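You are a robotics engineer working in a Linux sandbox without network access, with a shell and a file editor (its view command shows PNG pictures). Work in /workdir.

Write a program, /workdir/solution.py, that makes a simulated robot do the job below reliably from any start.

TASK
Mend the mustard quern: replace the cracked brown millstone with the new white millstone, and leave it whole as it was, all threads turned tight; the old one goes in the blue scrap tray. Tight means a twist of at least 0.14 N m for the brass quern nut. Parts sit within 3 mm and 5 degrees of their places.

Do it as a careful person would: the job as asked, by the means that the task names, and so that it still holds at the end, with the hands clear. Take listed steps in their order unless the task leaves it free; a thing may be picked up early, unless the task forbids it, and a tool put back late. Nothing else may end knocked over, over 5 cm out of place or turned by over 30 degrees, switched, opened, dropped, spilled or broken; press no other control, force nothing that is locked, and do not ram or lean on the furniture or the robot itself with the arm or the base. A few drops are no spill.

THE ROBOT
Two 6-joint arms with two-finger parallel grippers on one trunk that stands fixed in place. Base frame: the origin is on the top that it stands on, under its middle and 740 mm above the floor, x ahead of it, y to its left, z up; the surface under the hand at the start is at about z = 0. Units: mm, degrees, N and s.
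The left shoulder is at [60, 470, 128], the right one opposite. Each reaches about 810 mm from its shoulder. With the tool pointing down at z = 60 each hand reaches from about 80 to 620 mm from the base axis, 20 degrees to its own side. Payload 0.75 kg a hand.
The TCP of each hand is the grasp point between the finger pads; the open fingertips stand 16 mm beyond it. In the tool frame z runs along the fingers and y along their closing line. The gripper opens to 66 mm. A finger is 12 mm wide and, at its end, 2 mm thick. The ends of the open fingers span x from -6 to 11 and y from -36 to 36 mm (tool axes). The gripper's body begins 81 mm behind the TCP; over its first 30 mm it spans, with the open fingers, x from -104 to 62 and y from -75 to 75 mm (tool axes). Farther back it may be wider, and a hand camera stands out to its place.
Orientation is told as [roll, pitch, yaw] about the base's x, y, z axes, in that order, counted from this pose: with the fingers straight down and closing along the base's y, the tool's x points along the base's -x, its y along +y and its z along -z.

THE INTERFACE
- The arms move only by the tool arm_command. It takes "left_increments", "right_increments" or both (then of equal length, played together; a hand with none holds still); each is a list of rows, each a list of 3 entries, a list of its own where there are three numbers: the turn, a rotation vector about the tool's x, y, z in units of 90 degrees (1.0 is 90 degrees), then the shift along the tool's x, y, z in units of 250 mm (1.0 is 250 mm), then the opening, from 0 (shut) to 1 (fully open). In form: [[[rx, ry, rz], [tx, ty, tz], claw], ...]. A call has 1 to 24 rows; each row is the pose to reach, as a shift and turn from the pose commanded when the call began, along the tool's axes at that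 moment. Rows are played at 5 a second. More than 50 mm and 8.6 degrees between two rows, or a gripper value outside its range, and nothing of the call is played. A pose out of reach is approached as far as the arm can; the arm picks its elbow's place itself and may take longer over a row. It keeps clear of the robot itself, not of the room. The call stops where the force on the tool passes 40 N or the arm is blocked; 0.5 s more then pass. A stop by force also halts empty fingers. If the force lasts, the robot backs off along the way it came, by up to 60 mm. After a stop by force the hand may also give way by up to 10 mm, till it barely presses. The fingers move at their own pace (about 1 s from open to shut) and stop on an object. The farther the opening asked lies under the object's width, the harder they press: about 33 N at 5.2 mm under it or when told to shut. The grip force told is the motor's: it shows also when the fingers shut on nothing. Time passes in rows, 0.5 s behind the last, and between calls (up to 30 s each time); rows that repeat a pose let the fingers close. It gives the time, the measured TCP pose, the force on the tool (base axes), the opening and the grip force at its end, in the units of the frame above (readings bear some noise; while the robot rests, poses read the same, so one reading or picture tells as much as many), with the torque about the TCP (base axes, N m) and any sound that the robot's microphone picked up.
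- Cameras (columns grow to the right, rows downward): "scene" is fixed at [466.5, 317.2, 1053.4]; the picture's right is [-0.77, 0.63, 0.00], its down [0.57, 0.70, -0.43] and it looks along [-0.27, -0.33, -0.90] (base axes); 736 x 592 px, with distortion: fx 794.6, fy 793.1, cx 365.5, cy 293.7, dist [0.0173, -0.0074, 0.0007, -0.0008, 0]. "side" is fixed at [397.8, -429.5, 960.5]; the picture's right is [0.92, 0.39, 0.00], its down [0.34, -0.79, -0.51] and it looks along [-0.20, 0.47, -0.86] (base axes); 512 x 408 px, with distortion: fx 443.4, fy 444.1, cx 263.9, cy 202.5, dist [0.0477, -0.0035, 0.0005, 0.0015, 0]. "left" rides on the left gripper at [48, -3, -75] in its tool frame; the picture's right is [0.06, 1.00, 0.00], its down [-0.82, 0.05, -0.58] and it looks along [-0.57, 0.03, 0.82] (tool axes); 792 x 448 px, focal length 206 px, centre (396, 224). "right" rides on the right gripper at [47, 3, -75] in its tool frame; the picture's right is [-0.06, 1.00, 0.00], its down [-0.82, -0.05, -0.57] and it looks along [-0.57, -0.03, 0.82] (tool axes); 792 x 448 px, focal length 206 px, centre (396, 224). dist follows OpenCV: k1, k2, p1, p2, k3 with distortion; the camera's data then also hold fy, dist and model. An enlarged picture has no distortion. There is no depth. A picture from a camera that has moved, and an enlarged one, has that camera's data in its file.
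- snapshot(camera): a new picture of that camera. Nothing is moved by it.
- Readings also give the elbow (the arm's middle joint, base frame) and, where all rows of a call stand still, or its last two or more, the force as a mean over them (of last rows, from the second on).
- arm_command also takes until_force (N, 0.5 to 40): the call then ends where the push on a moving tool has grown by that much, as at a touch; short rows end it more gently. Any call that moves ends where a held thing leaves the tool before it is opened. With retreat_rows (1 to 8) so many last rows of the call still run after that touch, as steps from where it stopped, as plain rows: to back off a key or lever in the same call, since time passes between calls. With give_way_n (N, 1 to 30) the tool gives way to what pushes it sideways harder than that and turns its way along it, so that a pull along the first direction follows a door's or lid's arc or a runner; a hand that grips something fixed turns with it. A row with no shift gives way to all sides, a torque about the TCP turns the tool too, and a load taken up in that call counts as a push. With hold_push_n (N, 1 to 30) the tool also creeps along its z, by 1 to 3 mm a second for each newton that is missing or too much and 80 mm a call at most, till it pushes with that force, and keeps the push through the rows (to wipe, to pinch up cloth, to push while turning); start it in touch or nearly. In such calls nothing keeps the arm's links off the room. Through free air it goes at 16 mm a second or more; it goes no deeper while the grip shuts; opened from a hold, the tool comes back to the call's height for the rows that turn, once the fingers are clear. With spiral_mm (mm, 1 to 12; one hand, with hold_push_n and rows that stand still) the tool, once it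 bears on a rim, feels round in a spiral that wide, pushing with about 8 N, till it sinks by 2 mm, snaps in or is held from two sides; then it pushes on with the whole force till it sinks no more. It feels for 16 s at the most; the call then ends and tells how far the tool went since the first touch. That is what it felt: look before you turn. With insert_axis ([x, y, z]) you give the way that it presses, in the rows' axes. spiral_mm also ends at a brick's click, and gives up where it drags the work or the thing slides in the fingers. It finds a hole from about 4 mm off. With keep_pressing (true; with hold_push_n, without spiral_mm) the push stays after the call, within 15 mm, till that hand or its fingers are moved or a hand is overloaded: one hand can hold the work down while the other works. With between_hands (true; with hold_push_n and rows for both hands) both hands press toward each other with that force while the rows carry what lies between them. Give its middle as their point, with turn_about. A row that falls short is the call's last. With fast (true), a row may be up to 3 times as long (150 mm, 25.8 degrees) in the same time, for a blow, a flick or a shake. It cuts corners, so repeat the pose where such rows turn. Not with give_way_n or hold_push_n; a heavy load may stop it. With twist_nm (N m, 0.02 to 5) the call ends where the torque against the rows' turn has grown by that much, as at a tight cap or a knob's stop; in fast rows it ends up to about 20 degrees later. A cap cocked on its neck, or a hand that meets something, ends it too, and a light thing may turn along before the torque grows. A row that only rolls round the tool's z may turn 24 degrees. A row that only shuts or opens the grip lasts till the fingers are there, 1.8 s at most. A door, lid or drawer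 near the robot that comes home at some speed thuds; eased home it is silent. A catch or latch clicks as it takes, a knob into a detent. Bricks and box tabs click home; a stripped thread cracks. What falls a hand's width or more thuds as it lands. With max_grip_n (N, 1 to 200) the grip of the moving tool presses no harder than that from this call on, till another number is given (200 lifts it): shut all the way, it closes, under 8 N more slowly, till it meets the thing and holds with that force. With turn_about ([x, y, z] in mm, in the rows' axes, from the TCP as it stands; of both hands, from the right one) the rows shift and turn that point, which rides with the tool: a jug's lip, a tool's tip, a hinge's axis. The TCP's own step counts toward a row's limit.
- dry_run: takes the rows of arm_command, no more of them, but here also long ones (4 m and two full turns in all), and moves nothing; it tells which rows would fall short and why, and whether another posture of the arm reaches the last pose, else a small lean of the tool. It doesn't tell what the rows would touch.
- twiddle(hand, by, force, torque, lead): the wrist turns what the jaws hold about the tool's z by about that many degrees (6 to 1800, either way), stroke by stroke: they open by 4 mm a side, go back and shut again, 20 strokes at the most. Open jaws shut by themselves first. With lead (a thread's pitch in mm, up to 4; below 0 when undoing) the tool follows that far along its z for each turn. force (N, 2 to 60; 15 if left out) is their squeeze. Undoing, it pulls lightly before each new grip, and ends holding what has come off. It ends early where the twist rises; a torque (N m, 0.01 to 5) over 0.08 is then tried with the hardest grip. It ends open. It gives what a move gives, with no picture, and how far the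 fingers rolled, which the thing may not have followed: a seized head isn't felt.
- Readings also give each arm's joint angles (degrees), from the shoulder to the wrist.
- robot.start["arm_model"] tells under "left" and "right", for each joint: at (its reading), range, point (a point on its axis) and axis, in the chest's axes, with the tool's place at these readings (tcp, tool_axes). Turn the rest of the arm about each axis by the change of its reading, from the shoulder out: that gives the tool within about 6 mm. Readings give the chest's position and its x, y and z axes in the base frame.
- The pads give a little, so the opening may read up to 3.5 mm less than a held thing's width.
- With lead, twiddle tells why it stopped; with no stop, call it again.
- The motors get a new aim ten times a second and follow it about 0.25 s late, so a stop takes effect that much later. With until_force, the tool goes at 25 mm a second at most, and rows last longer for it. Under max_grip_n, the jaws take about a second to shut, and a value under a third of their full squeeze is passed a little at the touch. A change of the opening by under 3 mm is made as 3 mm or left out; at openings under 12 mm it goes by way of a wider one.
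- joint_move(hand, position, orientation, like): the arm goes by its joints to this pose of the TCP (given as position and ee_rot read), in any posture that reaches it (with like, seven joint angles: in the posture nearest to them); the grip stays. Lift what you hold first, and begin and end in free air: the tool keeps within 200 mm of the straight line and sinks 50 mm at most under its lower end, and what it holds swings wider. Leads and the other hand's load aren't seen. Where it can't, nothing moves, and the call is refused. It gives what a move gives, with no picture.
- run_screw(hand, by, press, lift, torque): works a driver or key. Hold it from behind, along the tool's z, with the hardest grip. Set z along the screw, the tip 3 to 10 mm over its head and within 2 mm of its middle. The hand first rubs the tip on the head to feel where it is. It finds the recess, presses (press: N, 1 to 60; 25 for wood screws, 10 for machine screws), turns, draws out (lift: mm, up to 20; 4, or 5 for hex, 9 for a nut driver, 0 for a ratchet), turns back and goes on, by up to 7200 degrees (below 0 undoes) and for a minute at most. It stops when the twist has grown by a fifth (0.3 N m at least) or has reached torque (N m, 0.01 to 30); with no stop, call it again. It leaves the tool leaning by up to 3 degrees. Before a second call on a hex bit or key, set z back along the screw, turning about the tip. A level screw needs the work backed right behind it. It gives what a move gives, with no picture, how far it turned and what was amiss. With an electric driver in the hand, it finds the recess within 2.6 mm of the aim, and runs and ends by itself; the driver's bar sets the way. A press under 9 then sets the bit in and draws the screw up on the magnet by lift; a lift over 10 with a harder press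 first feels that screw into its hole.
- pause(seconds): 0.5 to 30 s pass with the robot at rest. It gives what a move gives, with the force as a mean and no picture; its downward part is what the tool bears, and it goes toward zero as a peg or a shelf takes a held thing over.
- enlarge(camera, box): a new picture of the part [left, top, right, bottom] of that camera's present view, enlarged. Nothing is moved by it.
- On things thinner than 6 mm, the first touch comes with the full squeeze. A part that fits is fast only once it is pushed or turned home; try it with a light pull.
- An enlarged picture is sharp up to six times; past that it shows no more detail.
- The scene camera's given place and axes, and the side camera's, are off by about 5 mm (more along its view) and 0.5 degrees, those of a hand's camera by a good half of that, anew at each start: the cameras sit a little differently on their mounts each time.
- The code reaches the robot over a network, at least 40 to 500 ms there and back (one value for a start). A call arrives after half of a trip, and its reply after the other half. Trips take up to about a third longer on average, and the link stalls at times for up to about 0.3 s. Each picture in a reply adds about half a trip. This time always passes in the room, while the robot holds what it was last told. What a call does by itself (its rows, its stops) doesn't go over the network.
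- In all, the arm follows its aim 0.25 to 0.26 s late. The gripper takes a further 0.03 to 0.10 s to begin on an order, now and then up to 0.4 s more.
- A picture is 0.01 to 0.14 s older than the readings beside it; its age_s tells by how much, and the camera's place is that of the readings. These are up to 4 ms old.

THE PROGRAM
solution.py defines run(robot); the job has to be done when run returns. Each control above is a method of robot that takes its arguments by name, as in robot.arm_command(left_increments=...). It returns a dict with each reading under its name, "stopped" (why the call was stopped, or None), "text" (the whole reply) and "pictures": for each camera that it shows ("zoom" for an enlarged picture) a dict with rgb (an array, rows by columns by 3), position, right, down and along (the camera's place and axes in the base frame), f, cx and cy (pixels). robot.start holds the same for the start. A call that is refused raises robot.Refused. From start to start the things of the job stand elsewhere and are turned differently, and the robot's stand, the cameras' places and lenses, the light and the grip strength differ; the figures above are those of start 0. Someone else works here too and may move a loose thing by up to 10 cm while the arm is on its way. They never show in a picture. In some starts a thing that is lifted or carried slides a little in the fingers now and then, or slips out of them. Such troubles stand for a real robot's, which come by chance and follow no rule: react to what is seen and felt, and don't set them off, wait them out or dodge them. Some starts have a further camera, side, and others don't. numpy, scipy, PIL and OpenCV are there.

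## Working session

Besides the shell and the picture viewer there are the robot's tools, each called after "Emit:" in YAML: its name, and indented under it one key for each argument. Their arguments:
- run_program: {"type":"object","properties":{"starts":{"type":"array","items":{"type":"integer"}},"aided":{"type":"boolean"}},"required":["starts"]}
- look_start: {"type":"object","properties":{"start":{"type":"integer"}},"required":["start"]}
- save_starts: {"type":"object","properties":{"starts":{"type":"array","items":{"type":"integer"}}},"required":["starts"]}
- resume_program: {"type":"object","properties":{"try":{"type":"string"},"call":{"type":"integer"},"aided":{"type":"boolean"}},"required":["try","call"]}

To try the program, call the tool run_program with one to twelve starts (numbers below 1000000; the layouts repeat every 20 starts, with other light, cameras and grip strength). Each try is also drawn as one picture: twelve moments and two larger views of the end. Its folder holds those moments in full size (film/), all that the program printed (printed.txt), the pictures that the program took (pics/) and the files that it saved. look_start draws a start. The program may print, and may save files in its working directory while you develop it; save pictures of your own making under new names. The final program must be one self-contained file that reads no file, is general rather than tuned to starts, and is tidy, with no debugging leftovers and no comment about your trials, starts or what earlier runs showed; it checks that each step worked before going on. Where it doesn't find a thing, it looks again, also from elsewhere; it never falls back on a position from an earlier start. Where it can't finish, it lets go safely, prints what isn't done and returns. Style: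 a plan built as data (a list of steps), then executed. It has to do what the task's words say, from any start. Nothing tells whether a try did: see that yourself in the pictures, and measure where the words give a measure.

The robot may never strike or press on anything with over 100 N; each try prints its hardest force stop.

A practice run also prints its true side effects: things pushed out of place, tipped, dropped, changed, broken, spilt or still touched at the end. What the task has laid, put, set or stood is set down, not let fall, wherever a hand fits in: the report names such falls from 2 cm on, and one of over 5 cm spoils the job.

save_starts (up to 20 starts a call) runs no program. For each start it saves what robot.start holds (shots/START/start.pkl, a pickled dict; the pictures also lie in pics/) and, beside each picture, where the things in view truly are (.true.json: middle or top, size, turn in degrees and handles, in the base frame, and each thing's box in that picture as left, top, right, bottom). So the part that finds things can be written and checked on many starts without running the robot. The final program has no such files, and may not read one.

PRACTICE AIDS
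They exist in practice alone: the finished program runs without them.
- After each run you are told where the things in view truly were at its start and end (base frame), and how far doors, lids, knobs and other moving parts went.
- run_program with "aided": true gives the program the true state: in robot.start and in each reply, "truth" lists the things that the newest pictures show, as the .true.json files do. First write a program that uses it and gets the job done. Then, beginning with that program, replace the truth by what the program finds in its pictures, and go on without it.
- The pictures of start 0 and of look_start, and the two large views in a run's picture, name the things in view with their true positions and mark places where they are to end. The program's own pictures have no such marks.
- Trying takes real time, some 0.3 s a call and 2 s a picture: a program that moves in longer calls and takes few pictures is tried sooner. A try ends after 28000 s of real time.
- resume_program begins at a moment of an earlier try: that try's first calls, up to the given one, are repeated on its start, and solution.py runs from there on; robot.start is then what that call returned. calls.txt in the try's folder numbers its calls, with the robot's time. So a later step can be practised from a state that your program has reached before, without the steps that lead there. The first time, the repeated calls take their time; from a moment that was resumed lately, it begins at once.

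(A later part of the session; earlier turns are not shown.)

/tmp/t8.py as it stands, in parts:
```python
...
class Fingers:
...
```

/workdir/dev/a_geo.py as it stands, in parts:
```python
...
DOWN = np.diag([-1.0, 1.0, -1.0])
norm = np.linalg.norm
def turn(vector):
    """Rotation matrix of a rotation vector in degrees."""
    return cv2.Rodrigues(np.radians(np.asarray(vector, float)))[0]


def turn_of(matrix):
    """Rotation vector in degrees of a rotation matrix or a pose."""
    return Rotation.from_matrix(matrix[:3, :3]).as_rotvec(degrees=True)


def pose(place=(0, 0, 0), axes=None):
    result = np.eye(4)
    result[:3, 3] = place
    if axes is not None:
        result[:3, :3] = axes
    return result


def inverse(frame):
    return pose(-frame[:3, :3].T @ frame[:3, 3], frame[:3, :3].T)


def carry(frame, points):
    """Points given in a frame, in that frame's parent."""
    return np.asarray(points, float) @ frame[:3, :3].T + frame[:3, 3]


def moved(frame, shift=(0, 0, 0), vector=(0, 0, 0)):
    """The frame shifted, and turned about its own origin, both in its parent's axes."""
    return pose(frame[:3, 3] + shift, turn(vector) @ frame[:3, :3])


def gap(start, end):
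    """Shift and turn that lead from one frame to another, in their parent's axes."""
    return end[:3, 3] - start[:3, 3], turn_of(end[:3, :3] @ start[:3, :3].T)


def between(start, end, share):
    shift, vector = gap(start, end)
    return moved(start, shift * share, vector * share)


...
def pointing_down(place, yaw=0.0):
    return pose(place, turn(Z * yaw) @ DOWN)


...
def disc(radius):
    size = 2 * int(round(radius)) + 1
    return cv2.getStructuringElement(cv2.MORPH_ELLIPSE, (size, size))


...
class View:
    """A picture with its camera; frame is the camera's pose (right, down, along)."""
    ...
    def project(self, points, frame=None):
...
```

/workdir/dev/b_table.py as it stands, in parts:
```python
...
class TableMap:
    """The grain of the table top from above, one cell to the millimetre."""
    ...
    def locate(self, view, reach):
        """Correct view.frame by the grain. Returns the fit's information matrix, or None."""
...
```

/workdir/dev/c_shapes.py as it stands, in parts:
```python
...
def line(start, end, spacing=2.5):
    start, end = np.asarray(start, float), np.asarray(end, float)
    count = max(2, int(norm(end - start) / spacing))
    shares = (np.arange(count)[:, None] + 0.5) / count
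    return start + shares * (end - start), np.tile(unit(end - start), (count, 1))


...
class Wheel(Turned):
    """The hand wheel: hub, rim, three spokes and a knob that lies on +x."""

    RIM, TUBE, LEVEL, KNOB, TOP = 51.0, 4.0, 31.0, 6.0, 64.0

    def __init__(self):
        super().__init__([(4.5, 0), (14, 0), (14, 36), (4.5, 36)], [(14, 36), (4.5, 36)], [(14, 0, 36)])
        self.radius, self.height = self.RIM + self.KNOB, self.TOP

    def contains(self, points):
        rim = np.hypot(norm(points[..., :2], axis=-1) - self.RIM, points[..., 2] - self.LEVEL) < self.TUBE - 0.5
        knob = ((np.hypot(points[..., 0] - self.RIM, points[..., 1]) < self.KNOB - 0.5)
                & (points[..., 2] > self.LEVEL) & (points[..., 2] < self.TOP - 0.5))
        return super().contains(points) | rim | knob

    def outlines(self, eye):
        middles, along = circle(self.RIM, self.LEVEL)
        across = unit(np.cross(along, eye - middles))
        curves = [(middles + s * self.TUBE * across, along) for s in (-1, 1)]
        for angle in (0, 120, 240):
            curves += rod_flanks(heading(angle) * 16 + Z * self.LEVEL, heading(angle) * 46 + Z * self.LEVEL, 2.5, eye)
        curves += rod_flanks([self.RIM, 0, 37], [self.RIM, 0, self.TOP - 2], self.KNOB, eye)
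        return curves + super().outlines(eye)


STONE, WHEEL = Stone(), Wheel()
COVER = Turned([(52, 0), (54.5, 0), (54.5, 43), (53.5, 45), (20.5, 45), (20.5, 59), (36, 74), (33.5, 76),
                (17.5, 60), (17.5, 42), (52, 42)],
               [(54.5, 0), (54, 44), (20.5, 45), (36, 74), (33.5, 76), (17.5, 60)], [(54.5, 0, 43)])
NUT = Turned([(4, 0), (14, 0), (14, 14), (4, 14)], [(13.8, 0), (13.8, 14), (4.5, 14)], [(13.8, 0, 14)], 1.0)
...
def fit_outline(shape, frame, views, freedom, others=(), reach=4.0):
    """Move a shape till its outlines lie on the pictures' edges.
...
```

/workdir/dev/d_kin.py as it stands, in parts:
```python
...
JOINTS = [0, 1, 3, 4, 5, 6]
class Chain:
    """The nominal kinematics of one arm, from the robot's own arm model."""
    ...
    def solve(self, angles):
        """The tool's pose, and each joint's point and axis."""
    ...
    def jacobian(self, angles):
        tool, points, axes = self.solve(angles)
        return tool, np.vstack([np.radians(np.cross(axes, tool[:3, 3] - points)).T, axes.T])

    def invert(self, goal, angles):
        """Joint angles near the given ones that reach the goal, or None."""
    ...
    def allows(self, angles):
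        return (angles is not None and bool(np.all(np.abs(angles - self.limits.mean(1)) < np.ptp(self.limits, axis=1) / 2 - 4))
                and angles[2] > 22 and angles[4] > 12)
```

View /tmp/m.png

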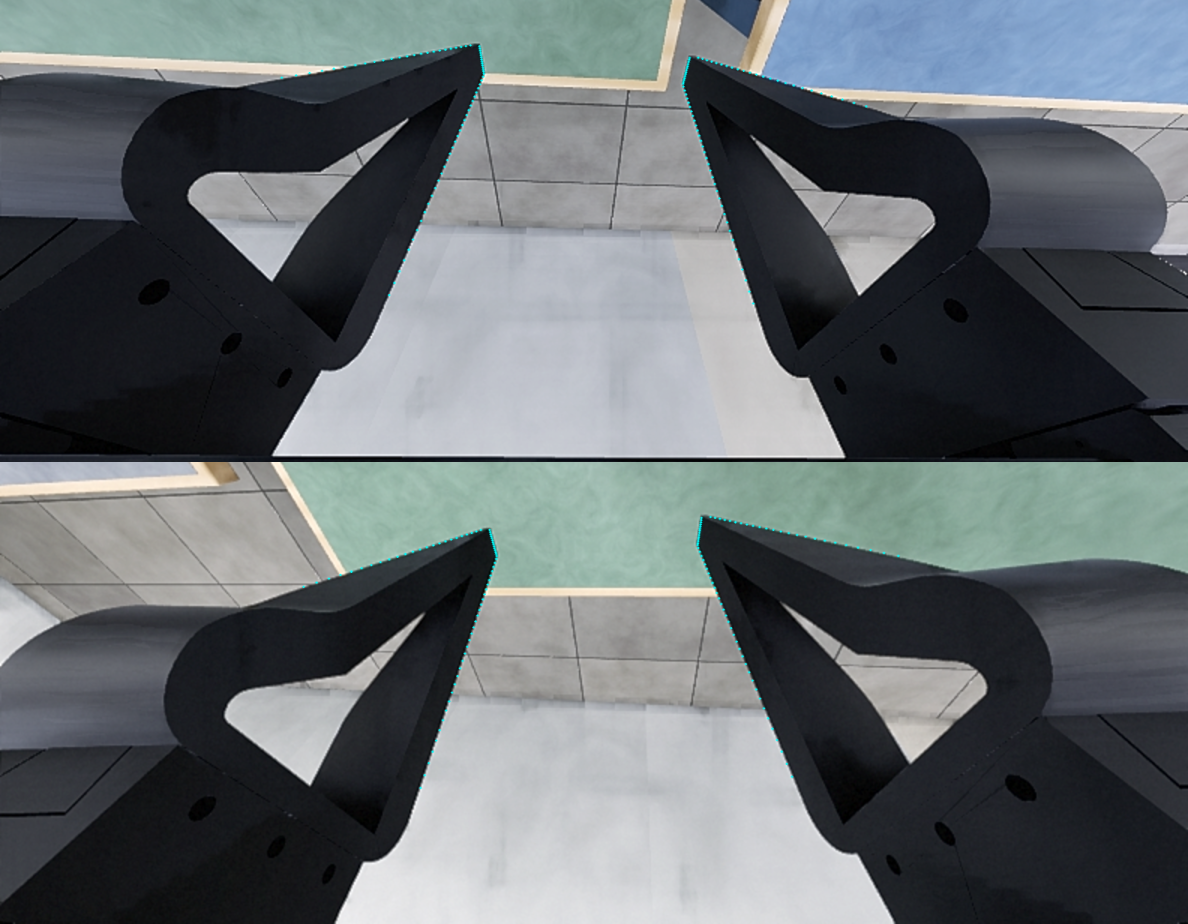

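```bash
cd /workdir
python3 - <<'E'
s=open('dev/c_shapes.py').read()
s=s.replace('51.0, 4.0, 31.0, 6.0, 64.0','50.5, 4.0, 29.5, 6.5, 64.0')
s=s.replace('(36, 74), (33.5, 76),\n','(35.5, 74), (32.5, 76),\n').replace('(36, 74), (33.5, 76), (17.5, 60)]','(35.5, 74), (32.5, 76), (17.5, 60)]')
s=s.replace('''STONE, WHEEL = Stone''','''class Fingers:
    """The two fingers at one opening, in the tool's frame."""

    def __init__(self, opening):
        self.half = opening / 2

    def contains(self, points):
        return np.zeros(points.shape[:-1], bool)

    def corners(self, side):
        """One finger's outline as the hand camera sees it, from the root of its pad round the tip."""
        corners = np.array([[-12.7, 0, -50], [-1.2, 0, 15.5], [8.8, 0, 15.5], [8.8, 2, 15.5], [19.3, 18.4, -30]])
        return (corners + Y * self.half) * [1, side, 1]

    def outlines(self, eye):
        return [line(corners[i], corners[i + 1], spacing) for corners in (self.corners(-1), self.corners(1))
                for i, spacing in ((0, 2.0), (1, 0.7), (3, 2.0))]

    def free_sight(self, view, tool):
        """The pixels of a hand camera's picture that the gripper does not cover."""
        clear = np.ones(view.rgb.shape[:2], np.uint8)
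        for side in (-1, 1):
            root = np.array([[24, 24, -34], [28, 50, -46], [28, 150, -60], [-100, 150, -80], [-40, 0, -80]])
            corners = np.vstack([self.corners(side), (root + Y * self.half) * [1, side, 1]])
            cv2.fillPoly(clear, [view.project(carry(tool, corners)).astype(np.int32)], 0)
        return cv2.erode(clear, disc(2 + view.focal[0] / 200)).astype(np.float32)


STONE, WHEEL = Stone''')
open('dev/c_shapes.py','w').write(s)
E
cat >> dev/d_kin.py <<'E'


class Calibration:
    """Where a hand truly is on the table map for given joint readings: a Kalman filter over the
    joints' zero errors, their sag, the hand camera's seat and the map's offset and scale."""

    SPREAD = np.array([1.2, 1, 1, 3, 3, 3, 0.4, 0.4, 0.6, 0.3, 0.3, 0.3, 15, 15, 1, 0.5, 0.4, 0.4, 0.5, 0.5, 0.8])
    NOISE = np.array([0.35, 0.35, 0.35, 0.09, 0.09, 0.09])

    def __init__(self, chain, mount):
        self.chain, self.mount = chain, mount
        self.state, self.covariance = np.zeros(len(self.SPREAD)), np.diag(self.SPREAD ** 2)
        self.rest = np.zeros(3), np.zeros(3)
        self.sightings = 0

    def model(self, angles, load, state):
        tool, points, axes = self.chain.solve(angles)
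        levers = np.cross(tool[:3, 3] - points, -Z)
        moments = (levers * axes).sum(1) / 300
        errors = state[:6].copy()
        errors[1:3] += moments[1:3] * (state[16:18] + load * state[18:20])
        errors[3:5] += moments[3:5] * load * state[20]
        tool = self.chain.solve(angles + errors)[0]
        tool[:3, 3] = (tool[:3, 3] + state[12:15]) * (1 + state[15] / 100)
        return tool

    def seat(self, state):
        return pose(state[6:9], turn(state[9:12])) @ self.mount

    def tool(self, angles, load):
        return moved(self.model(angles, load, self.state), *self.rest)

    def camera(self, angles, load):
        return self.tool(angles, load) @ self.seat(self.state)

    def angles_for(self, goal, angles, load):
        """The joint readings at which the hand is truly at the goal, or None."""
        for _ in range(4):
            shift, vector = gap(self.tool(angles, load), goal)
            angles = self.chain.invert(moved(self.chain.solve(angles)[0], shift, vector), angles)
            if angles is None:
                return None
        return angles

    def learn(self, angles, load, camera, information):
        """Take in one located picture. A picture that contradicts the others is refused."""
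        def misfit(state):
            return np.concatenate(gap(self.model(angles, load, state) @ self.seat(state), camera))

        noise, state = np.linalg.inv(information) + np.diag(self.NOISE ** 2), self.state
        for _ in range(3):
            error = misfit(state)
            slopes = np.stack([(error - misfit(state + step)) * 100 for step in np.eye(len(state)) / 100], 1)
            news = error + slopes @ (state - self.state)
            weight = np.linalg.inv(slopes @ self.covariance @ slopes.T + noise)
            gain = self.covariance @ slopes.T @ weight
            state = self.state + gain @ news
        self.news = news, news @ weight @ news  # DEV
        if news @ weight @ news > 400:
            return False
        self.state, self.covariance = state, self.covariance - gain @ slopes @ self.covariance
        floor = np.diag(self.NOISE ** 2)
        left = floor @ np.linalg.solve(noise, misfit(state))
        modelled = self.model(angles, load, state)
        seen = moved(modelled @ self.seat(state), left[:3], left[3:]) @ inverse(self.seat(state))
        self.rest = gap(modelled, seen)
        self.sightings += 1
        return True
E
cat > dev/e_arm.py <<'E'


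# ---------------------------------------------------------------- one arm

class Trouble(Exception):
    """A step did not work out; it may be tried again."""


class Arm:
    """One arm, commanded in true poses on the table map."""

    OPENING = 66.0
    BAND = np.array([0.2, 0.55, 0.55, 0.4, 0.4, 0.3])

    def __init__(self, robot, side, table):
        self.robot, self.side, self.table = robot, side, table
        self.sign = 1 if side == "left" else -1
        self.chain = Chain(robot.start, side)
        self.take(robot.start)
        self.sent = self.read_pose
        self.claw, self.load = 1.0, 0.0
        self.bias = np.zeros(6)
        self.nominal_mount = inverse(self.read_pose) @ View(robot.start["pictures"][side]).frame
        self.calibration = Calibration(self.chain, self.nominal_mount)

    # ---- readings

    def take(self, reply):
        self.reply = reply
        axes = Rotation.from_euler("xyz", reply[f"{self.side}_ee_rot"], degrees=True).as_matrix() @ DOWN
        self.read_pose = pose(reply[f"{self.side}_position"], axes)
        angles = np.array(reply[f"{self.side}_joint angles"], float)[JOINTS]
        exact = self.chain.invert(self.read_pose, angles)
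        self.angles = angles if exact is None else exact
        self.width = float(reply[f"{self.side}_gripper_width"])
        self.force = np.array(reply[f"{self.side}_contact_force"], float)
        return reply

    @property
    def tool(self):
        return self.calibration.tool(self.angles, self.load)

    @property
    def lead(self):
        """How far each joint's command lies ahead of its reading."""
        return np.linalg.solve(self.chain.jacobian(self.angles)[1], np.concatenate(gap(self.read_pose, self.sent)))

    # ---- pictures

    def seat_camera(self):
        """Find the hand camera's true seat from the fingers' outline."""
        view = View(self.robot.snapshot(camera=self.side)["pictures"][self.side])
        view.frame, frame = self.nominal_mount, pose()
        for reach in (7, 3):
            frame, share = fit_outline(Fingers(self.width), frame, [view], [4, 4, 5, 0.25, 0.25, 0.25], reach=reach)
        if share > 0.8:
            self.calibration.mount = inverse(frame) @ self.nominal_mount
        log('seat', self.side, frame[:3, 3], turn_of(frame), share)  # DEV
        return share > 0.8

    def placed(self, picture):
        view = View(picture)
        angles = self.chain.invert(view.frame @ inverse(self.nominal_mount), self.angles)
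        if angles is not None:
            self.angles, self.read_pose = angles, self.chain.solve(angles)[0]
        view.frame = self.calibration.camera(self.angles, self.load)
        view.clear = Fingers(self.width).free_sight(view, self.tool)
        return view

    def look(self, locate=True):
        """A hand camera picture with its true pose; locating it also improves the calibration."""
        picture = self.robot.snapshot(camera=self.side)["pictures"][self.side]
        view = self.placed(picture)
        if locate:
            information = self.table.locate(view, 15 if self.calibration.sightings > 1 else 70)
            if information is not None:
                self.calibration.learn(self.angles, self.load, view.frame, information)
                log('  look', self.side, 'news', *self.calibration.news, np.array(self.table.last), 'rest', *self.calibration.rest)  # DEV
            else: log('  look FAILED')  # DEV
            view = self.placed(picture)
        keep_view(view)  # DEV
        return view

    # ---- motion

    def play(self, poses, claws=None, **options):
        """Send commanded poses as rows. Returns False where the arm stopped or fell short."""
        claws = [self.claw] * len(poses) if claws is None else claws
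        for first in range(0, len(poses), 24):
            back = inverse(self.sent)
            steps = [back @ frame for frame in poses[first:first + 24]]
            rows = [[(turn_of(step) / 90).tolist(), (step[:3, 3] / 250).tolist(), float(claw)]
                    for step, claw in zip(steps, claws[first:])]
            reply = self.take(self.robot.arm_command(**{f"{self.side}_increments": rows}, **options))
            self.claw = rows[-1][2]
            self.sent = poses[first + len(rows) - 1]
            short = any("out of reach" in key for key in reply)
            if reply["stopped"] or short: log('  STOP', reply['stopped'], [reply[k] for k in reply if 'reach' in k])  # DEV
            if reply["stopped"] or short:
                self.sent = self.read_pose
                return False
        return True

    def track(self, start, goal, step):
        """Joint readings along the straight line between two true poses, or None."""
        shift, vector = gap(start, goal)
        count = int(max(1, np.ceil(norm(shift) / step), np.ceil(norm(vector) / min(7.0, step))))
        angles, path = self.angles, []
        for i in range(1, count + 1):
            angles = self.calibration.angles_for(between(start, goal, i / count), angles, self.load)
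            if not self.chain.allows(angles):
                return None
            path.append(angles)
        return path

    def commands(self, path):
        return [self.chain.solve(angles + self.bias)[0] for angles in path]
E
cat > dev/devlog.py <<'E'
import pickle, time
np.set_printoptions(precision=2,suppress=True,linewidth=220)
_LOG=open('log.txt','a'); _VIEWS=[]
def log(*a):
    print(*[round(x,2) if isinstance(x,float) else x for x in a],file=_LOG,flush=True)
def keep_view(v):
    _VIEWS.append(1)
    pickle.dump(dict(png=cv2.imencode('.png',v.rgb.astype(np.uint8))[1],frame=v.frame,focal=v.focal,centre=v.centre,dist=v.dist,clear=cv2.imencode('.png',v.clear.astype(np.uint8))[1]),open('view%03d.pkl'%len(_VIEWS),'wb'))
    log('  view',len(_VIEWS))
E
cat >> dev/viz.py <<'E'
def load_view(d,i):
    import pickle
    p=pickle.load(open(f'{d}/view{i:03d}.pkl','rb'));f=p['frame']
    v=View(dict(rgb=cv2.imdecode(p['png'],1),position=f[:3,3],right=f[:3,0],down=f[:3,1],along=f[:3,2],f=p['focal'][0],fy=p['focal'][1],cx=p['centre'][0]+.5,cy=p['centre'][1]+.5,dist=p['dist']))
    v.clear=cv2.imdecode(p['clear'],0).astype(np.float32);return v
E
cat > dev/x3.py <<'E'
def run(robot):
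    T={t['name']:t for t in robot.start['truth']}
    q=np.array(T['brass quern nut']['centre']);q[2]=0
    side='left' if q[1]>0 else 'right'
    M=TableMap()
    arms={h:Arm(robot,h,M) for h in ('left','right')}
    for a in arms.values():
        a.play(a.commands(a.track(a.tool,pointing_down([330,a.sign*400,290]),40)))
    for x in (0,368):
        for y in (0,296):
            M.add(View(robot.enlarge(camera='scene',box=[x,y,x+368,y+296])['pictures']['zoom']))
    a=arms[side]
    def go(g,step=30): a.play(a.commands(a.track(a.tool,g,step)))
    def show(t,g): log(t,a.reply['time_s'],'err',*gap(g,a.tool),'lead',a.lead,'F',a.force)
    g=pointing_down(q+[60,a.sign*150,200]);go(g);a.seat_camera();a.look()
    g=pointing_down(q+[0,0,200]);go(g);a.look();show('go',g)
    r=a.take(robot.joint_move(hand=side,position=a.read_pose[:3,3].tolist(),orientation=a.reply[side+'_ee_rot']))
    a.sent=a.read_pose;log(r['stopped'],r['text'][-200:]);show('jm',g)
    rng=np.random.default_rng(0)
    for k,(amp,n,rep) in enumerate([(0,0,1),(0,0,1),(2,6,2),(2,6,2),(2,6,2),(2.5,12,1),(2.5,12,1),(2.5,12,1),(4,12,1),(4,12,1),(1.6,10,2),(1.6,10,2)]):
        go(moved(g,rng.uniform(-15,15,3)));go(g);show('go',g)
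        if n==0:
            for i in range(3): a.take(robot.pause(seconds=2));show('  pause',g)
            continue
        qq=a.calibration.angles_for(g,a.angles,0)
        a.play(a.commands([qq+a.BAND*amp*(1-.8*i/n)*(-1)**i for i in range(n) for _ in range(rep)]+[qq]));show('  dither %s %s %s'%(amp,n,rep),g)
E
cat > build.sh <<'E'
#!/bin/sh
# build.sh tail.py : dev build (with logging)
cd /workdir; cat dev/a_geo.py dev/devlog.py $(ls dev/[b-h]_*.py) "$@" > solution.py
E
chmod +x build.sh; ./build.sh dev/x3.py
```

```text
(no output)
```

Emit:
run_program:
  starts: [0]
  aided: true

```text
start 0: the program crashed; ended at 61 s after 43 calls; force stops 0; side effects: none; picture: runs/005_start0/film.png
truly, at the start (base frame, mm): new white millstone middle [147.0, -279.0, 21.0], turned 156.0 degrees; yellow stone cover middle [182.0, -70.0, 73.0], turned 90.0 degrees; red hand wheel middle [182.0, -69.0, 122.0], turned 90.0 degrees; brass quern nut middle [182.0, -70.0, 133.0], turned 90.0 degrees; quern scrap top [233.0, 105.0, 4.0], turned 60.0 degrees
truly, at the end (base frame, mm): new white millstone middle [147.0, -279.0, 21.0], turned 156.0 degrees; yellow stone cover middle [182.0, -70.0, 73.0], turned 90.0 degrees; red hand wheel middle [182.0, -69.0, 122.0], turned 90.0 degrees; brass quern nut middle [182.0, -70.0, 133.0], turned 90.0 degrees; cracked brown millstone middle [182.0, -70.0, 69.0], turned 90.0 degrees; quern scrap top [233.0, 105.0, 4.0], turned 60.0 degrees; blue scrap tray middle [233.0, 105.0, 15.0], turned 60.0 degrees; quern leaflet middle [-166.0, 38.0, 133.0], turned 89.0 degrees
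Traceback (most recent call last):
  File "solution.py", line 759, in run
    a.play(a.commands([qq+a.BAND*amp*(1-.8*i/n)*(-1)**i for i in range(n) for _ in range(rep)]+[qq]));show('  dither %s %s %s'%(amp,n,rep),g)
    ~~~~~~^^^^^^^^^^^^^^^^^^^^^^^^^^^^^^^^^^^^^^^^^^^^^^^^^^^^^^^^^^^^^^^^^^^^^^^^^^^^^^^^^^^^^^^^^^^
  File "solution.py", line 710, in play
    reply = self.take(self.robot.arm_command(**{f"{self.side}_increments": rows}, **options))
                      ~~~~~~~~~~~~~~~~~~~~~~^^^^^^^^^^^^^^^^^^^^^^^^^^^^^^^^^^^^^^^^^^^^^^^^
Refused: row 2 steps farther than a row can; nothing moved
```

```bash
cd /workdir && d=$(ls -d runs/*|tail -1); sed 's/  */ /g' $d/log.txt
```

```text
seat right [ 0.65 0.64 -0.58] [ 0.19 -0.05 0.01] 1.0
 look right news [20.1 -5.89 -1.88 -5.97 -0.52 0.43] 5.12 [362. 1. 0.46 0.8 ] rest [ 0.01 -0. 0.01] [-0.01 0. 0. ]
 view 1
 look right news [-3.94 -3.64 0.57 -0.06 0.5 0.02] 7.38 [417. 0.98 0.5 0.78] rest [-0.1 -0.07 -0.11] [0.01 0.09 0. ]
 view 2
go 9.5 err [-3.66 -7.16 -1.92] [-0.39 -0.25 0.04] lead [-0.14 0.27 -0.77 0.81 -0.02 -0.17] F [-1.6 -5.1 -1.8]
None ce: 0.1
right_joint angles: [75.3, 8.9, 0.0, 84.0, 3.3, 83.4, 75.6]
right_elbow: [87.0, -368.0, 414.9]
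chest position: [0.0, 0.1, 128.0]
chest axes: [[1.0, 0.0, 0.0], [0.0, 1.0, 0.0], [0.0, 0.0, 1.0]]
jm 11.2 err [-3.81 -6.66 -3.48] [-0.57 -0.14 0.03] lead [-0. -0. -0. 0. -0. -0.] F [0.4 1.1 2.2]
go 12.8 err [ 1.11 -2.85 -4.78] [-0.91 0.22 0.11] lead [ 0.24 -0.2 -0.65 0.02 -0.09 0.35] F [-0.4 -5.1 -2.4]
 pause 15.4 err [ 1.1 -2.45 -4.31] [-0.81 0.22 0.11] lead [ 0.24 -0.21 -0.55 -0.01 -0.08 0.34] F [-1.9 -4.6 -1.7]
 pause 18.0 err [ 1.39 -2.15 -4.01] [-0.81 0.22 0.1 ] lead [ 0.27 -0.28 -0.4 -0.01 -0.17 0.37] F [-0.5 -4.8 -1.1]
 pause 20.6 err [ 1.39 -1.94 -3.82] [-0.81 0.22 0.1 ] lead [ 0.26 -0.31 -0.31 -0.01 -0.22 0.36] F [-1.8 -3.2 -0.8]
go 22.2 err [ 0.68 -0.07 -7.75] [-1.5 0.39 0.01] lead [ 0.1 -1.18 0.14 -0.01 -0.5 0.11] F [2. 5.3 1.7]
 pause 24.8 err [ 0.58 -0.18 -8.18] [-1.4 0.39 0.02] lead [ 0.1 -1.1 -0.06 -0.04 -0.29 0.13] F [2.1 4.7 2.1]
 pause 27.4 err [ 0.49 -0.38 -8.17] [-1.4 0.39 0.02] lead [ 0.1 -1.06 -0.12 -0.04 -0.28 0.12] F [1.4 4.2 2.2]
 pause 30.0 err [ 0.39 -0.58 -8.07] [-1.4 0.39 0.02] lead [ 0.09 -1.01 -0.17 -0.04 -0.28 0.12] F [1.7 3.6 1. ]
go 31.6 err [ 1.43 1.32 -9.93] [-1.61 0.4 0.13] lead [ 0.14 -1.6 0.3 0.01 -0.36 0.27] F [2.6 7.9 1.7]
 dither 2 6 2 35.0 err [-0.67 -0.99 -9.51] [-1.2 0.3 0.25] lead [-0.06 -0.76 -0.79 0. 0.31 0.19] F [-0.2 1.8 -0.4]
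go 36.7 err [ 0.36 1.71 -12.54] [-1.51 0.29 0.26] lead [-0.04 -1.58 -0.22 0.08 0.27 0.21] F [ 1.3 3.2 -0.5]
 dither 2 6 2 40.0 err [-0.16 -1.27 -8.09] [-1.2 0.2 0.24] lead [-0.03 -0.69 -0.62 0.1 0.09 0.2 ] F [0.2 1.6 1.1]
go 41.6 err [-2.12 -5.27 -4.79] [-1.11 0.2 0.42] lead [-0.15 0.28 -1.32 0.07 -0.08 0.26] F [-1.5 -5.2 -1.9]
 dither 2 6 2 44.8 err [ 0.04 -0.34 -5.86] [-0.9 -0.01 0.22] lead [-0.09 -0.6 -0.3 0.22 0.03 0.12] F [ 0.4 -0.8 -0.5]
go 46.4 err [-0.06 0.94 -9.34] [-1.79 0.16 0.12] lead [-0.16 -1.53 0.31 0.26 -0.56 -0.06] F [2. 6.9 1.9]
 dither 2.5 12 1 49.6 err [ 0.63 -2.27 -9.34] [-1.31 0.11 0.35] lead [ 0.06 -0.61 -0.97 0.21 0.28 0.39] F [-0.9 -1.9 -1.7]
go 51.4 err [ -2.09 -2.2 -10.43] [-1.38 0.26 -0.04] lead [-0.25 -0.6 -1.2 0.07 0.39 -0.29] F [-1. -2.8 -2.7]
 dither 2.5 12 1 54.6 err [ 0.74 -1.66 -8.69] [-1.49 0.08 0.04] lead [ 0.02 -0.84 -0.53 0.28 -0.1 0.04] F [ 0. -1.9 -2.3]
go 56.2 err [-0.74 -0.06 -7. ] [-1.2 0.18 0.22] lead [-0.15 -0.87 -0.15 0.1 -0.19 0.06] F [1.4 4.5 0.9]
 dither 2.5 12 1 59.4 err [ 0.83 -1.35 -6.38] [-1.21 0.1 0.22] lead [ 0.06 -0.68 -0.3 0.19 -0.22 0.27] F [ 0. 0.2 -0.3]
go 61.1 err [ 1.22 -1.03 -5.03] [-1.01 0.01 0.31] lead [ 0.09 -0.59 -0.16 0.23 -0.23 0.38] F [1.4 3.8 1.3]
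```

```bash
cd /workdir
python3 - <<'E'
s=open('dev/e_arm.py').read()
i=s.index('    def track(self')
s=s[:i]+'''    def track(self, goal, step):
        """Joint readings along the straight line to a true pose, easing in and out; None if out of reach."""
        start = self.tool
        shift, vector = gap(start, goal)
        count = int(np.ceil(max(1, 1.5 * norm(shift) / step, 1.5 * norm(vector) / 6.5, np.sqrt(norm(shift)) / 1.5)))
        angles, path = self.angles, []
        for share in np.arange(1, count + 1) / count:
            angles = self.calibration.angles_for(between(start, goal, share ** 2 * (3 - 2 * share)), angles, self.load)
            if not self.chain.allows(angles):
                return None
            path.append(angles)
        return path

    def command_for(self, angles, push=0.0):
        """The pose to command so that the joints reach these angles, pushing through their friction."""
        return self.chain.solve(angles + self.bias + self.band * push)[0]

    def move(self, goal, step=32.0, claw=None, learn=True, **options):
        """Move straight to a true pose. Returns False where the arm was stopped on the way."""
        path = self.track(goal, step)
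        if path is None:
            raise Trouble(f"the {self.side} arm cannot reach {np.round(goal[:3, 3])}")
        if claw is not None:
            self.claw = claw
        before = furthest = self.angles
        push, poses = np.zeros(6), []
        for angles in path:
            going = np.abs(angles - furthest) > 0.035
            push, furthest = np.where(going, np.sign(angles - furthest), push), np.where(going, angles, furthest)
            poses.append(self.command_for(angles, push))
        poses += [poses[-1]] * 2 + [self.command_for(path[-1])]
        if not self.play(poses, **options):
            return False
        if learn:
            short = path[-1] - self.angles
            stuck = (push != 0) & (np.abs(self.angles - before) < 0.3 * np.abs(path[-1] - before))
            short = np.clip(short + 0.08 * push * stuck, -1, 1)
            self.bias += 0.6 * short
            self.band = np.clip(self.band + 0.4 * short * push, 0.3 * self.BAND, 3 * self.BAND)
        return True

    def settle(self, goal, tolerance=0.5, tries=6, **options):
        """Move to a true pose and correct till the hand is within the tolerance of it."""
        for _ in range(tries):
            if not self.move(goal, **options):
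                return False
            shift, vector = gap(goal, self.tool)
            log('    settle', self.reply['time_s'], shift, vector, 'b', self.bias, 'd', self.band)  # DEV
            if norm(shift * [1, 1, 0.6]) < tolerance and norm(vector) < max(0.6, tolerance):
                break
        return True
'''
s=s.replace("self.sent = self.read_pose\n        self.claw, self.load","self.sent = pose(self.read_pose[:3, 3] + 3 * Z, turn(Z * round(robot.start[f\"{side}_ee_rot\"][2])) @ DOWN)\n        self.claw, self.load")
s=s.replace("self.bias = np.zeros(6)","self.bias, self.band = np.zeros(6), self.BAND.copy()")
s=s.replace("BAND = np.array([0.2, 0.55, 0.55, 0.4, 0.4, 0.3])","BAND = np.array([0.2, 0.6, 0.6, 0.35, 0.35, 0.3])")
open('dev/e_arm.py','w').write(s)
E
cat > dev/x3.py <<'E'
def run(robot):
    T={t['name']:t for t in robot.start['truth']}
    q=np.array(T['brass quern nut']['centre']);q[2]=0
    side='left' if q[1]>0 else 'right'
    M=TableMap()
    arms={h:Arm(robot,h,M) for h in ('left','right')}
    a=arms[side]
    rng=np.random.default_rng(0)
    for k in range(7):
        g=pointing_down(q+[0,0,240]+rng.uniform(-40,40,3)*[1,1,.2]+[30,a.sign*30,0],rng.uniform(-30,30))
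        log('new');a.settle(g,0.4)
        log('down');a.settle(moved(g,-Z*30),0.4,tries=1+k%2*4)
        a.take(robot.pause(seconds=2));log('pause',*gap(moved(g,-Z*30),a.tool),a.force)
E
./build.sh dev/x3.py
```

```text
(no output)
```

Emit:
run_program:
  starts: [0]
  aided: true

```text
start 0: the program ran to its end; ended at 117 s after 65 calls; force stops 0; side effects: none; picture: runs/006_start0/film.png
truly, at the start (base frame, mm): new white millstone middle [147.0, -279.0, 21.0], turned 156.0 degrees; yellow stone cover middle [182.0, -70.0, 73.0], turned 90.0 degrees; red hand wheel middle [182.0, -69.0, 122.0], turned 90.0 degrees; brass quern nut middle [182.0, -70.0, 133.0], turned 90.0 degrees; quern scrap top [233.0, 105.0, 4.0], turned 60.0 degrees
truly, at the end (base frame, mm): new white millstone middle [147.0, -279.0, 21.0], turned 156.0 degrees; yellow stone cover middle [182.0, -70.0, 73.0], turned 90.0 degrees; red hand wheel middle [182.0, -69.0, 122.0], turned 90.0 degrees; brass quern nut middle [182.0, -70.0, 133.0], turned 90.0 degrees; cracked brown millstone middle [182.0, -70.0, 69.0], turned 90.0 degrees; quern scrap top [233.0, 105.0, 4.0], turned 60.0 degrees; blue scrap tray middle [233.0, 105.0, 15.0], turned 60.0 degrees; quern leaflet middle [-166.0, 38.0, 133.0], turned 89.0 degrees
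```

```bash
cd /workdir && d=$(ls -d runs/*|tail -1); sed 's/  */ /g' $d/log.txt | head -64
```

```text
new
 settle 3.3 [-1.36 0.52 -4.66] [-0.8 0.21 0.21] b [-0.17 -0.31 -0.14 0.08 -0.04 -0.05] d [0.09 0.4 0.69 0.29 0.38 0.27]
 settle 4.9 [-1.16 1.22 -1.66] [-0.08 0.27 0.31] b [-0.24 -0.45 -0.14 -0.04 -0.01 0.06] d [0.13 0.49 0.69 0.21 0.35 0.2 ]
 settle 6.5 [ 0.94 -1.88 -1.26] [-0.31 0.06 -0.09] b [-0.12 -0.42 -0.33 0. -0.04 0.13] d [0.06 0.47 0.69 0.18 0.33 0.24]
 settle 8.2 [ 0.94 -0.48 1.04] [ 0.09 -0.05 -0.09] b [ 0.02 -0.33 -0.26 0.01 -0.08 0.17] d [0.15 0.53 0.65 0.18 0.37 0.27]
 settle 9.6 [-1.46 -0.68 -2.46] [-0.44 0.24 -0.19] b [-0.06 -0.38 -0.48 -0.02 -0.11 -0.03] d [0.1 0.5 0.51 0.18 0.39 0.14]
 settle 11.2 [-0.06 1.52 0.74] [ 0.31 -0.06 0.41] b [-0.1 -0.46 -0.35 -0.06 -0.03 0.18] d [0.12 0.55 0.42 0.21 0.33 0.09]
down
 settle 13.2 [-0.76 -0.78 -1.66] [-0.31 0.06 -0.19] b [-0.15 -0.48 -0.51 -0.02 -0.03 0.01] d [0.16 0.54 0.3 0.18 0.33 0.09]
pause [-0.76 -0.88 -1.36] [-0.26 0.15 -0.19] [-1.3 0.1 -2. ]
new
 settle 19.0 [ 0.54 -0.02 0.89] [-0.17 -0.14 -0.07] b [-0.17 -0.57 -0.27 0.1 -0.23 -0.03] d [0.15 0.48 0.18 0.1 0.19 0.12]
 settle 20.4 [-0.06 1.48 -0.11] [ 0.22 -0.05 0.23] b [-0.21 -0.7 -0.17 0.08 -0.13 0.06] d [0.15 0.56 0.25 0.1 0.12 0.09]
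 settle 21.9 [ 1.54 -0.72 -0.01] [-0.19 -0.05 -0.27] b [-0.11 -0.82 -0.02 0.15 -0.25 0.01] d [0.08 0.64 0.35 0.1 0.1 0.09]
 settle 23.3 [ 1.44 -0.12 -0.01] [ 0.02 -0.1 -0.07] b [ 0.02 -0.85 0.03 0.2 -0.23 0.06] d [0.17 0.67 0.38 0.14 0.1 0.09]
 settle 24.7 [-1.86 0.48 -1.91] [-0.1 -0.02 0.23] b [-0.14 -0.81 -0.25 0.28 -0.04 0.04] d [0.06 0.64 0.2 0.19 0.1 0.09]
 settle 26.4 [-1.26 0.38 -0.01] [-0.02 0.1 0.23] b [-0.22 -0.82 -0.24 0.24 -0.08 0.09] d [0.12 0.63 0.19 0.16 0.1 0.09]
down
 settle 28.6 [ 0.94 -0.42 0.39] [ 0.07 0.12 -0.07] b [-0.1 -0.81 -0.2 0.15 -0.11 0.16] d [0.06 0.63 0.21 0.22 0.13 0.14]
 settle 30.0 [ 0.84 -0.72 0.49] [-0.1 -0.02 -0.07] b [-0.04 -0.81 -0.15 0.19 -0.22 0.19] d [0.1 0.63 0.25 0.19 0.19 0.16]
 settle 31.4 [-0.56 0.08 0.29] [-0.02 0.1 -0.17] b [-0.06 -0.82 -0.06 0.14 -0.34 0.06] d [0.09 0.63 0.31 0.16 0.28 0.09]
 settle 32.8 [-0.26 0.78 -1.31] [ 0.22 -0.05 -0.17] b [-0.09 -0.79 -0.25 0.12 -0.04 -0.12] d [0.09 0.63 0.18 0.18 0.1 0.21]
 settle 34.2 [-0.46 -0.72 -0.31] [-0.34 0.12 0.33] b [-0.11 -0.84 -0.21 0.13 -0.25 0.06] d [0.1 0.59 0.18 0.17 0.1 0.09]
pause [-0.36 -0.62 -0.01] [-0.34 0.12 0.33] [ 0.3 -0.4 -0.3]
new
 settle 40.2 [-0.59 -0.61 0.25] [0.01 0.22 0.24] b [-0.07 -0.78 -0.28 0. -0.29 0.22] d [0.12 0.55 0.23 0.1 0.1 0.19]
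 settle 41.6 [-0.89 0.39 0.75] [ 0.07 -0.27 -0.16] b [-0.22 -0.67 -0.27 0.14 -0.25 0. ] d [0.06 0.62 0.22 0.1 0.1 0.09]
 settle 43.1 [-1.19 0.09 0.55] [ 0.14 0.04 -0.16] b [-0.28 -0.58 -0.34 0.09 -0.15 -0.22] d [0.11 0.68 0.22 0.1 0.17 0.24]
 settle 44.5 [ 0.21 -0.71 -0.95] [-0.35 0.2 0.34] b [-0.23 -0.67 -0.32 0.01 -0.32 0.03] d [0.07 0.62 0.21 0.16 0.1 0.09]
 settle 45.9 [ 1.31 0.39 -0.55] [ 0.04 -0.14 0.14] b [-0.13 -0.79 -0.29 0.08 -0.24 0.17] d [0.14 0.69 0.21 0.11 0.1 0.19]
 settle 47.3 [-0.19 0.39 0.35] [ 0.14 0.04 -0.16] b [-0.13 -0.78 -0.21 0.03 -0.2 0.06] d [0.14 0.69 0.26 0.1 0.13 0.11]
down
 settle 49.4 [-0.99 -0.01 0.35] [ 0.14 0.04 -0.06] b [-0.18 -0.68 -0.31 -0.07 -0.13 -0.08] d [0.14 0.62 0.2 0.17 0.1 0.21]
pause [-0.89 -0.11 0.55] [ 0.14 0.04 -0.06] [ 0.1 0.3 -1. ]
new
 settle 54.6 [ 1.01 -0.29 2.23] [ 0.12 -0.26 -0.04] b [-0.14 -0.63 -0.12 0.03 -0.24 -0.05] d [0.11 0.59 0.33 0.1 0.1 0.19]
 settle 56.3 [-0.39 -1.19 -0.47] [-0.34 0.23 -0.04] b [-0.06 -0.66 -0.15 0.01 -0.43 -0.04] d [0.16 0.58 0.31 0.1 0.24 0.2 ]
 settle 57.7 [0.21 1.11 0.93] [ 0.16 -0.16 0.16] b [-0.12 -0.7 0.02 0.05 -0.42 0. ] d [0.13 0.58 0.2 0.1 0.23 0.2 ]
 settle 59.2 [1.11 0.51 0.03] [ 0.16 -0.16 0.06] b [-0.07 -0.73 0.06 0.14 -0.31 0.09] d [0.1 0.6 0.22 0.16 0.23 0.25]
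 settle 60.6 [0.31 0.41 0.03] [0.13 0.06 0.06] b [ 0.02 -0.8 0.14 0.07 -0.27 0.21] d [0.16 0.65 0.28 0.12 0.26 0.33]
 settle 62.0 [ 0.01 -0.39 0.03] [0.03 0.09 0.06] b [ 0.12 -0.77 0.1 -0.04 -0.27 0.34] d [0.22 0.62 0.25 0.19 0.25 0.42]
down
 settle 64.0 [-0.19 0.31 -1.47] [-0.13 -0.06 -0.14] b [ 0.05 -0.83 0.01 0.03 -0.17 0.19] d [0.18 0.58 0.19 0.14 0.18 0.32]
 settle 65.7 [-0.59 0.61 -0.67] [ 0.09 -0.03 0.26] b [-0.06 -0.83 -0.12 0.02 -0.03 0.27] d [0.26 0.58 0.28 0.14 0.28 0.26]
 settle 67.1 [ 0.41 -1.89 -0.37] [-0.38 0.13 -0.34] b [ 0.03 -0.82 -0.18 0.06 -0.22 0.16] d [0.19 0.58 0.32 0.14 0.15 0.19]
 settle 68.5 [-1.49 0.01 -0.27] [-0.06 0.13 0.06] b [-0.06 -0.78 -0.25 0.01 -0.25 0.11] d [0.13 0.58 0.37 0.1 0.17 0.22]
 settle 69.9 [-0.59 0.21 0.43] [ 0.06 -0.13 0.06] b [-0.19 -0.73 -0.28 0.06 -0.21 0.01] d [0.22 0.62 0.38 0.1 0.14 0.29]
pause [-0.49 0.21 0.83] [ 0.06 -0.13 0.06] [ 0.1 0.8 -0.9]
new
 settle 74.7 [-0.15 -0.72 0.9 ] [0.01 0.1 0.14] b [-0.15 -0.66 -0.26 0. -0.31 0.13] d [0.25 0.66 0.37 0.1 0.1 0.21]
 settle 76.1 [ 0.85 -0.02 1.1 ] [ 0.19 -0.12 -0.26] b [-0.09 -0.62 -0.19 0.01 -0.29 0.04] d [0.29 0.69 0.37 0.1 0.1 0.14]
 settle 77.5 [-0.05 -0.12 -0.2 ] [-0.1 0.01 -0.06] b [-0.1 -0.64 -0.18 0.04 -0.33 -0.01] d [0.28 0.67 0.38 0.1 0.1 0.17]
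down
 settle 79.6 [ 0.35 1.48 -0.9 ] [ 0.2 -0.02 0.34] b [-0.11 -0.75 -0.14 -0.01 -0.16 0.19] d [0.28 0.74 0.41 0.1 0.1 0.09]
pause [ 0.25 1.28 -0.9 ] [ 0.2 -0.02 0.34] [1.7 3.6 1.4]
new
 settle 84.8 [ 0.73 -0.64 1.97] [ 0.21 -0.07 -0.13] b [-0.02 -0.63 -0.06 -0.01 -0.23 0.2 ] d [0.34 0.66 0.46 0.11 0.1 0.09]
 settle 86.2 [-0.87 -0.74 -0.93] [-0.1 -0.02 0.07] b [-0.1 -0.54 -0.26 0.02 -0.16 0.17] d [0.29 0.71 0.32 0.11 0.1 0.09]
 settle 87.6 [ 0.23 -1.24 -0.93] [-0.11 0.08 -0.03] b [-0.02 -0.42 -0.51 -0.01 -0.12 0.22] d [0.24 0.8 0.49 0.1 0.13 0.09]
 settle 89.1 [-0.47 0.06 -0.83] [-0.3 -0.05 -0.03] b [-0.11 -0.51 -0.5 0.07 -0.2 0.12] d [0.18 0.74 0.48 0.1 0.1 0.09]
 settle 90.5 [ 1.13 0.06 -0.53] [-0.11 0.08 -0.03] b [ 0. -0.66 -0.44 0.05 -0.24 0.21] d [0.1 0.84 0.48 0.1 0.13 0.09]
 settle 91.9 [ 0.53 -0.34 1.97] [ 0.23 -0.17 -0.03] b [ 0.03 -0.54 -0.35 0.1 -0.33 0.23] d [0.12 0.76 0.54 0.1 0.19 0.1 ]
down
 settle 93.9 [-0.07 1.36 -1.03] [-0.13 0.18 -0.03] b [ 0.03 -0.77 -0.2 0.02 -0.36 0.21] d [0.12 0.61 0.64 0.1 0.21 0.1 ]
```

```bash
cd /workdir && cat > dev/x3.py <<'E'
def run(robot):
    T={t['name']:t for t in robot.start['truth']}
    q=np.array(T['brass quern nut']['centre']);q[2]=0
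    side='left' if q[1]>0 else 'right'
    a=Arm(robot,side,TableMap())
    a.move(pointing_down(q+[20,a.sign*20,220]),learn=False)
    q0=a.angles.copy();D=[]
    seq=[0,0,0]+list(np.arange(0,1.6,.1))+[1.5]*3+list(np.arange(1.5,-1.6,-.1))+[-1.5]*3+[0]*4+[1.5]*4+[1.0]*3+[.5]*3+[0]*3+[.5]*3+[1]*3+[2]*3+[1.5]*3
    for u in seq:
        a.play([a.chain.solve(q0+u)[0]]);D.append(np.r_[a.reply['time_s'],u,a.angles-q0,np.array(a.reply[side+'_joint angles'])[JOINTS]-q0])
    pickle.dump(np.array(D),open('d.pkl','wb'))
E
./build.sh dev/x3.py
```

```text
(no output)
```

Emit:
run_program:
  starts: [0,2]
  aided: true

```text
start 0: the program ran to its end; ended at 73 s after 86 calls; force stops 0; side effects: none; picture: runs/007_start0/film.png
truly, at the start (base frame, mm): new white millstone middle [147.0, -279.0, 21.0], turned 156.0 degrees; yellow stone cover middle [182.0, -70.0, 73.0], turned 90.0 degrees; red hand wheel middle [182.0, -69.0, 122.0], turned 90.0 degrees; brass quern nut middle [182.0, -70.0, 133.0], turned 90.0 degrees; quern scrap top [233.0, 105.0, 4.0], turned 60.0 degrees
truly, at the end (base frame, mm): new white millstone middle [147.0, -279.0, 21.0], turned 156.0 degrees; yellow stone cover middle [182.0, -70.0, 73.0], turned 90.0 degrees; red hand wheel middle [182.0, -69.0, 122.0], turned 90.0 degrees; brass quern nut middle [182.0, -70.0, 133.0], turned 90.0 degrees; cracked brown millstone middle [182.0, -70.0, 69.0], turned 90.0 degrees; quern scrap top [233.0, 105.0, 4.0], turned 60.0 degrees; blue scrap tray middle [233.0, 105.0, 15.0], turned 60.0 degrees; quern leaflet middle [-166.0, 38.0, 133.0], turned 89.0 degrees

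start 2: the program ran to its end; ended at 75 s after 86 calls; force stops 0; side effects: none; picture: runs/007_start2/film.png
truly, at the start (base frame, mm): new white millstone middle [290.0, 202.0, 21.0], turned -172.0 degrees; yellow stone cover middle [218.0, 70.0, 73.0], turned -90.0 degrees; red hand wheel middle [218.0, 69.0, 122.0], turned -90.0 degrees; brass quern nut middle [218.0, 70.0, 133.0], turned -90.0 degrees; cracked brown millstone middle [218.0, 70.0, 69.0], turned -90.0 degrees; quern scrap top [185.0, -180.0, 4.0], turned -110.0 degrees; quern leaflet middle [483.0, 86.0, 133.0], turned -88.0 degrees; blue scrap tray middle [185.0, -180.0, 15.0], turned -110.0 degrees
truly, at the end (base frame, mm): new white millstone middle [290.0, 202.0, 21.0], turned -172.0 degrees; yellow stone cover middle [218.0, 70.0, 73.0], turned -90.0 degrees; red hand wheel middle [218.0, 69.0, 122.0], turned -90.0 degrees; brass quern nut middle [218.0, 70.0, 133.0], turned -90.0 degrees; cracked brown millstone middle [218.0, 70.0, 69.0], turned -90.0 degrees; quern scrap top [185.0, -180.0, 4.0], turned -110.0 degrees; quern leaflet middle [483.0, 86.0, 133.0], turned -88.0 degrees; blue scrap tray middle [185.0, -180.0, 15.0], turned -110.0 degrees
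```

```bash
cd /workdir && python3 - <<'E'
import pickle,cv2,numpy as np,glob
rows=[]
for d in sorted(glob.glob('runs/007*')):
    D=pickle.load(open(d+'/d.pkl','rb'));ims=[]
    for j in range(6):
        im=np.full((260,500,3),255,np.uint8)
        for y in np.arange(-2,2.6,.5): cv2.line(im,(0,int(145-y*55)),(500,int(145-y*55)),(220,220,220),1)
        for k,c in ((1,(0,0,0)),(2+j,(0,0,255))):
            cv2.polylines(im,[np.c_[np.arange(len(D))*5.4+5,145-D[:,k]*55].astype(np.int32)],False,c,1,cv2.LINE_AA)
        cv2.putText(im,'j%d'%(j+1),(5,15),0,.5,(0,0,0));ims.append(im)
    rows+=[np.hstack(ims[:3]),np.hstack(ims[3:])]
cv2.imwrite('/tmp/m.png',np.vstack(rows))
E
```

```text
(no output)
```

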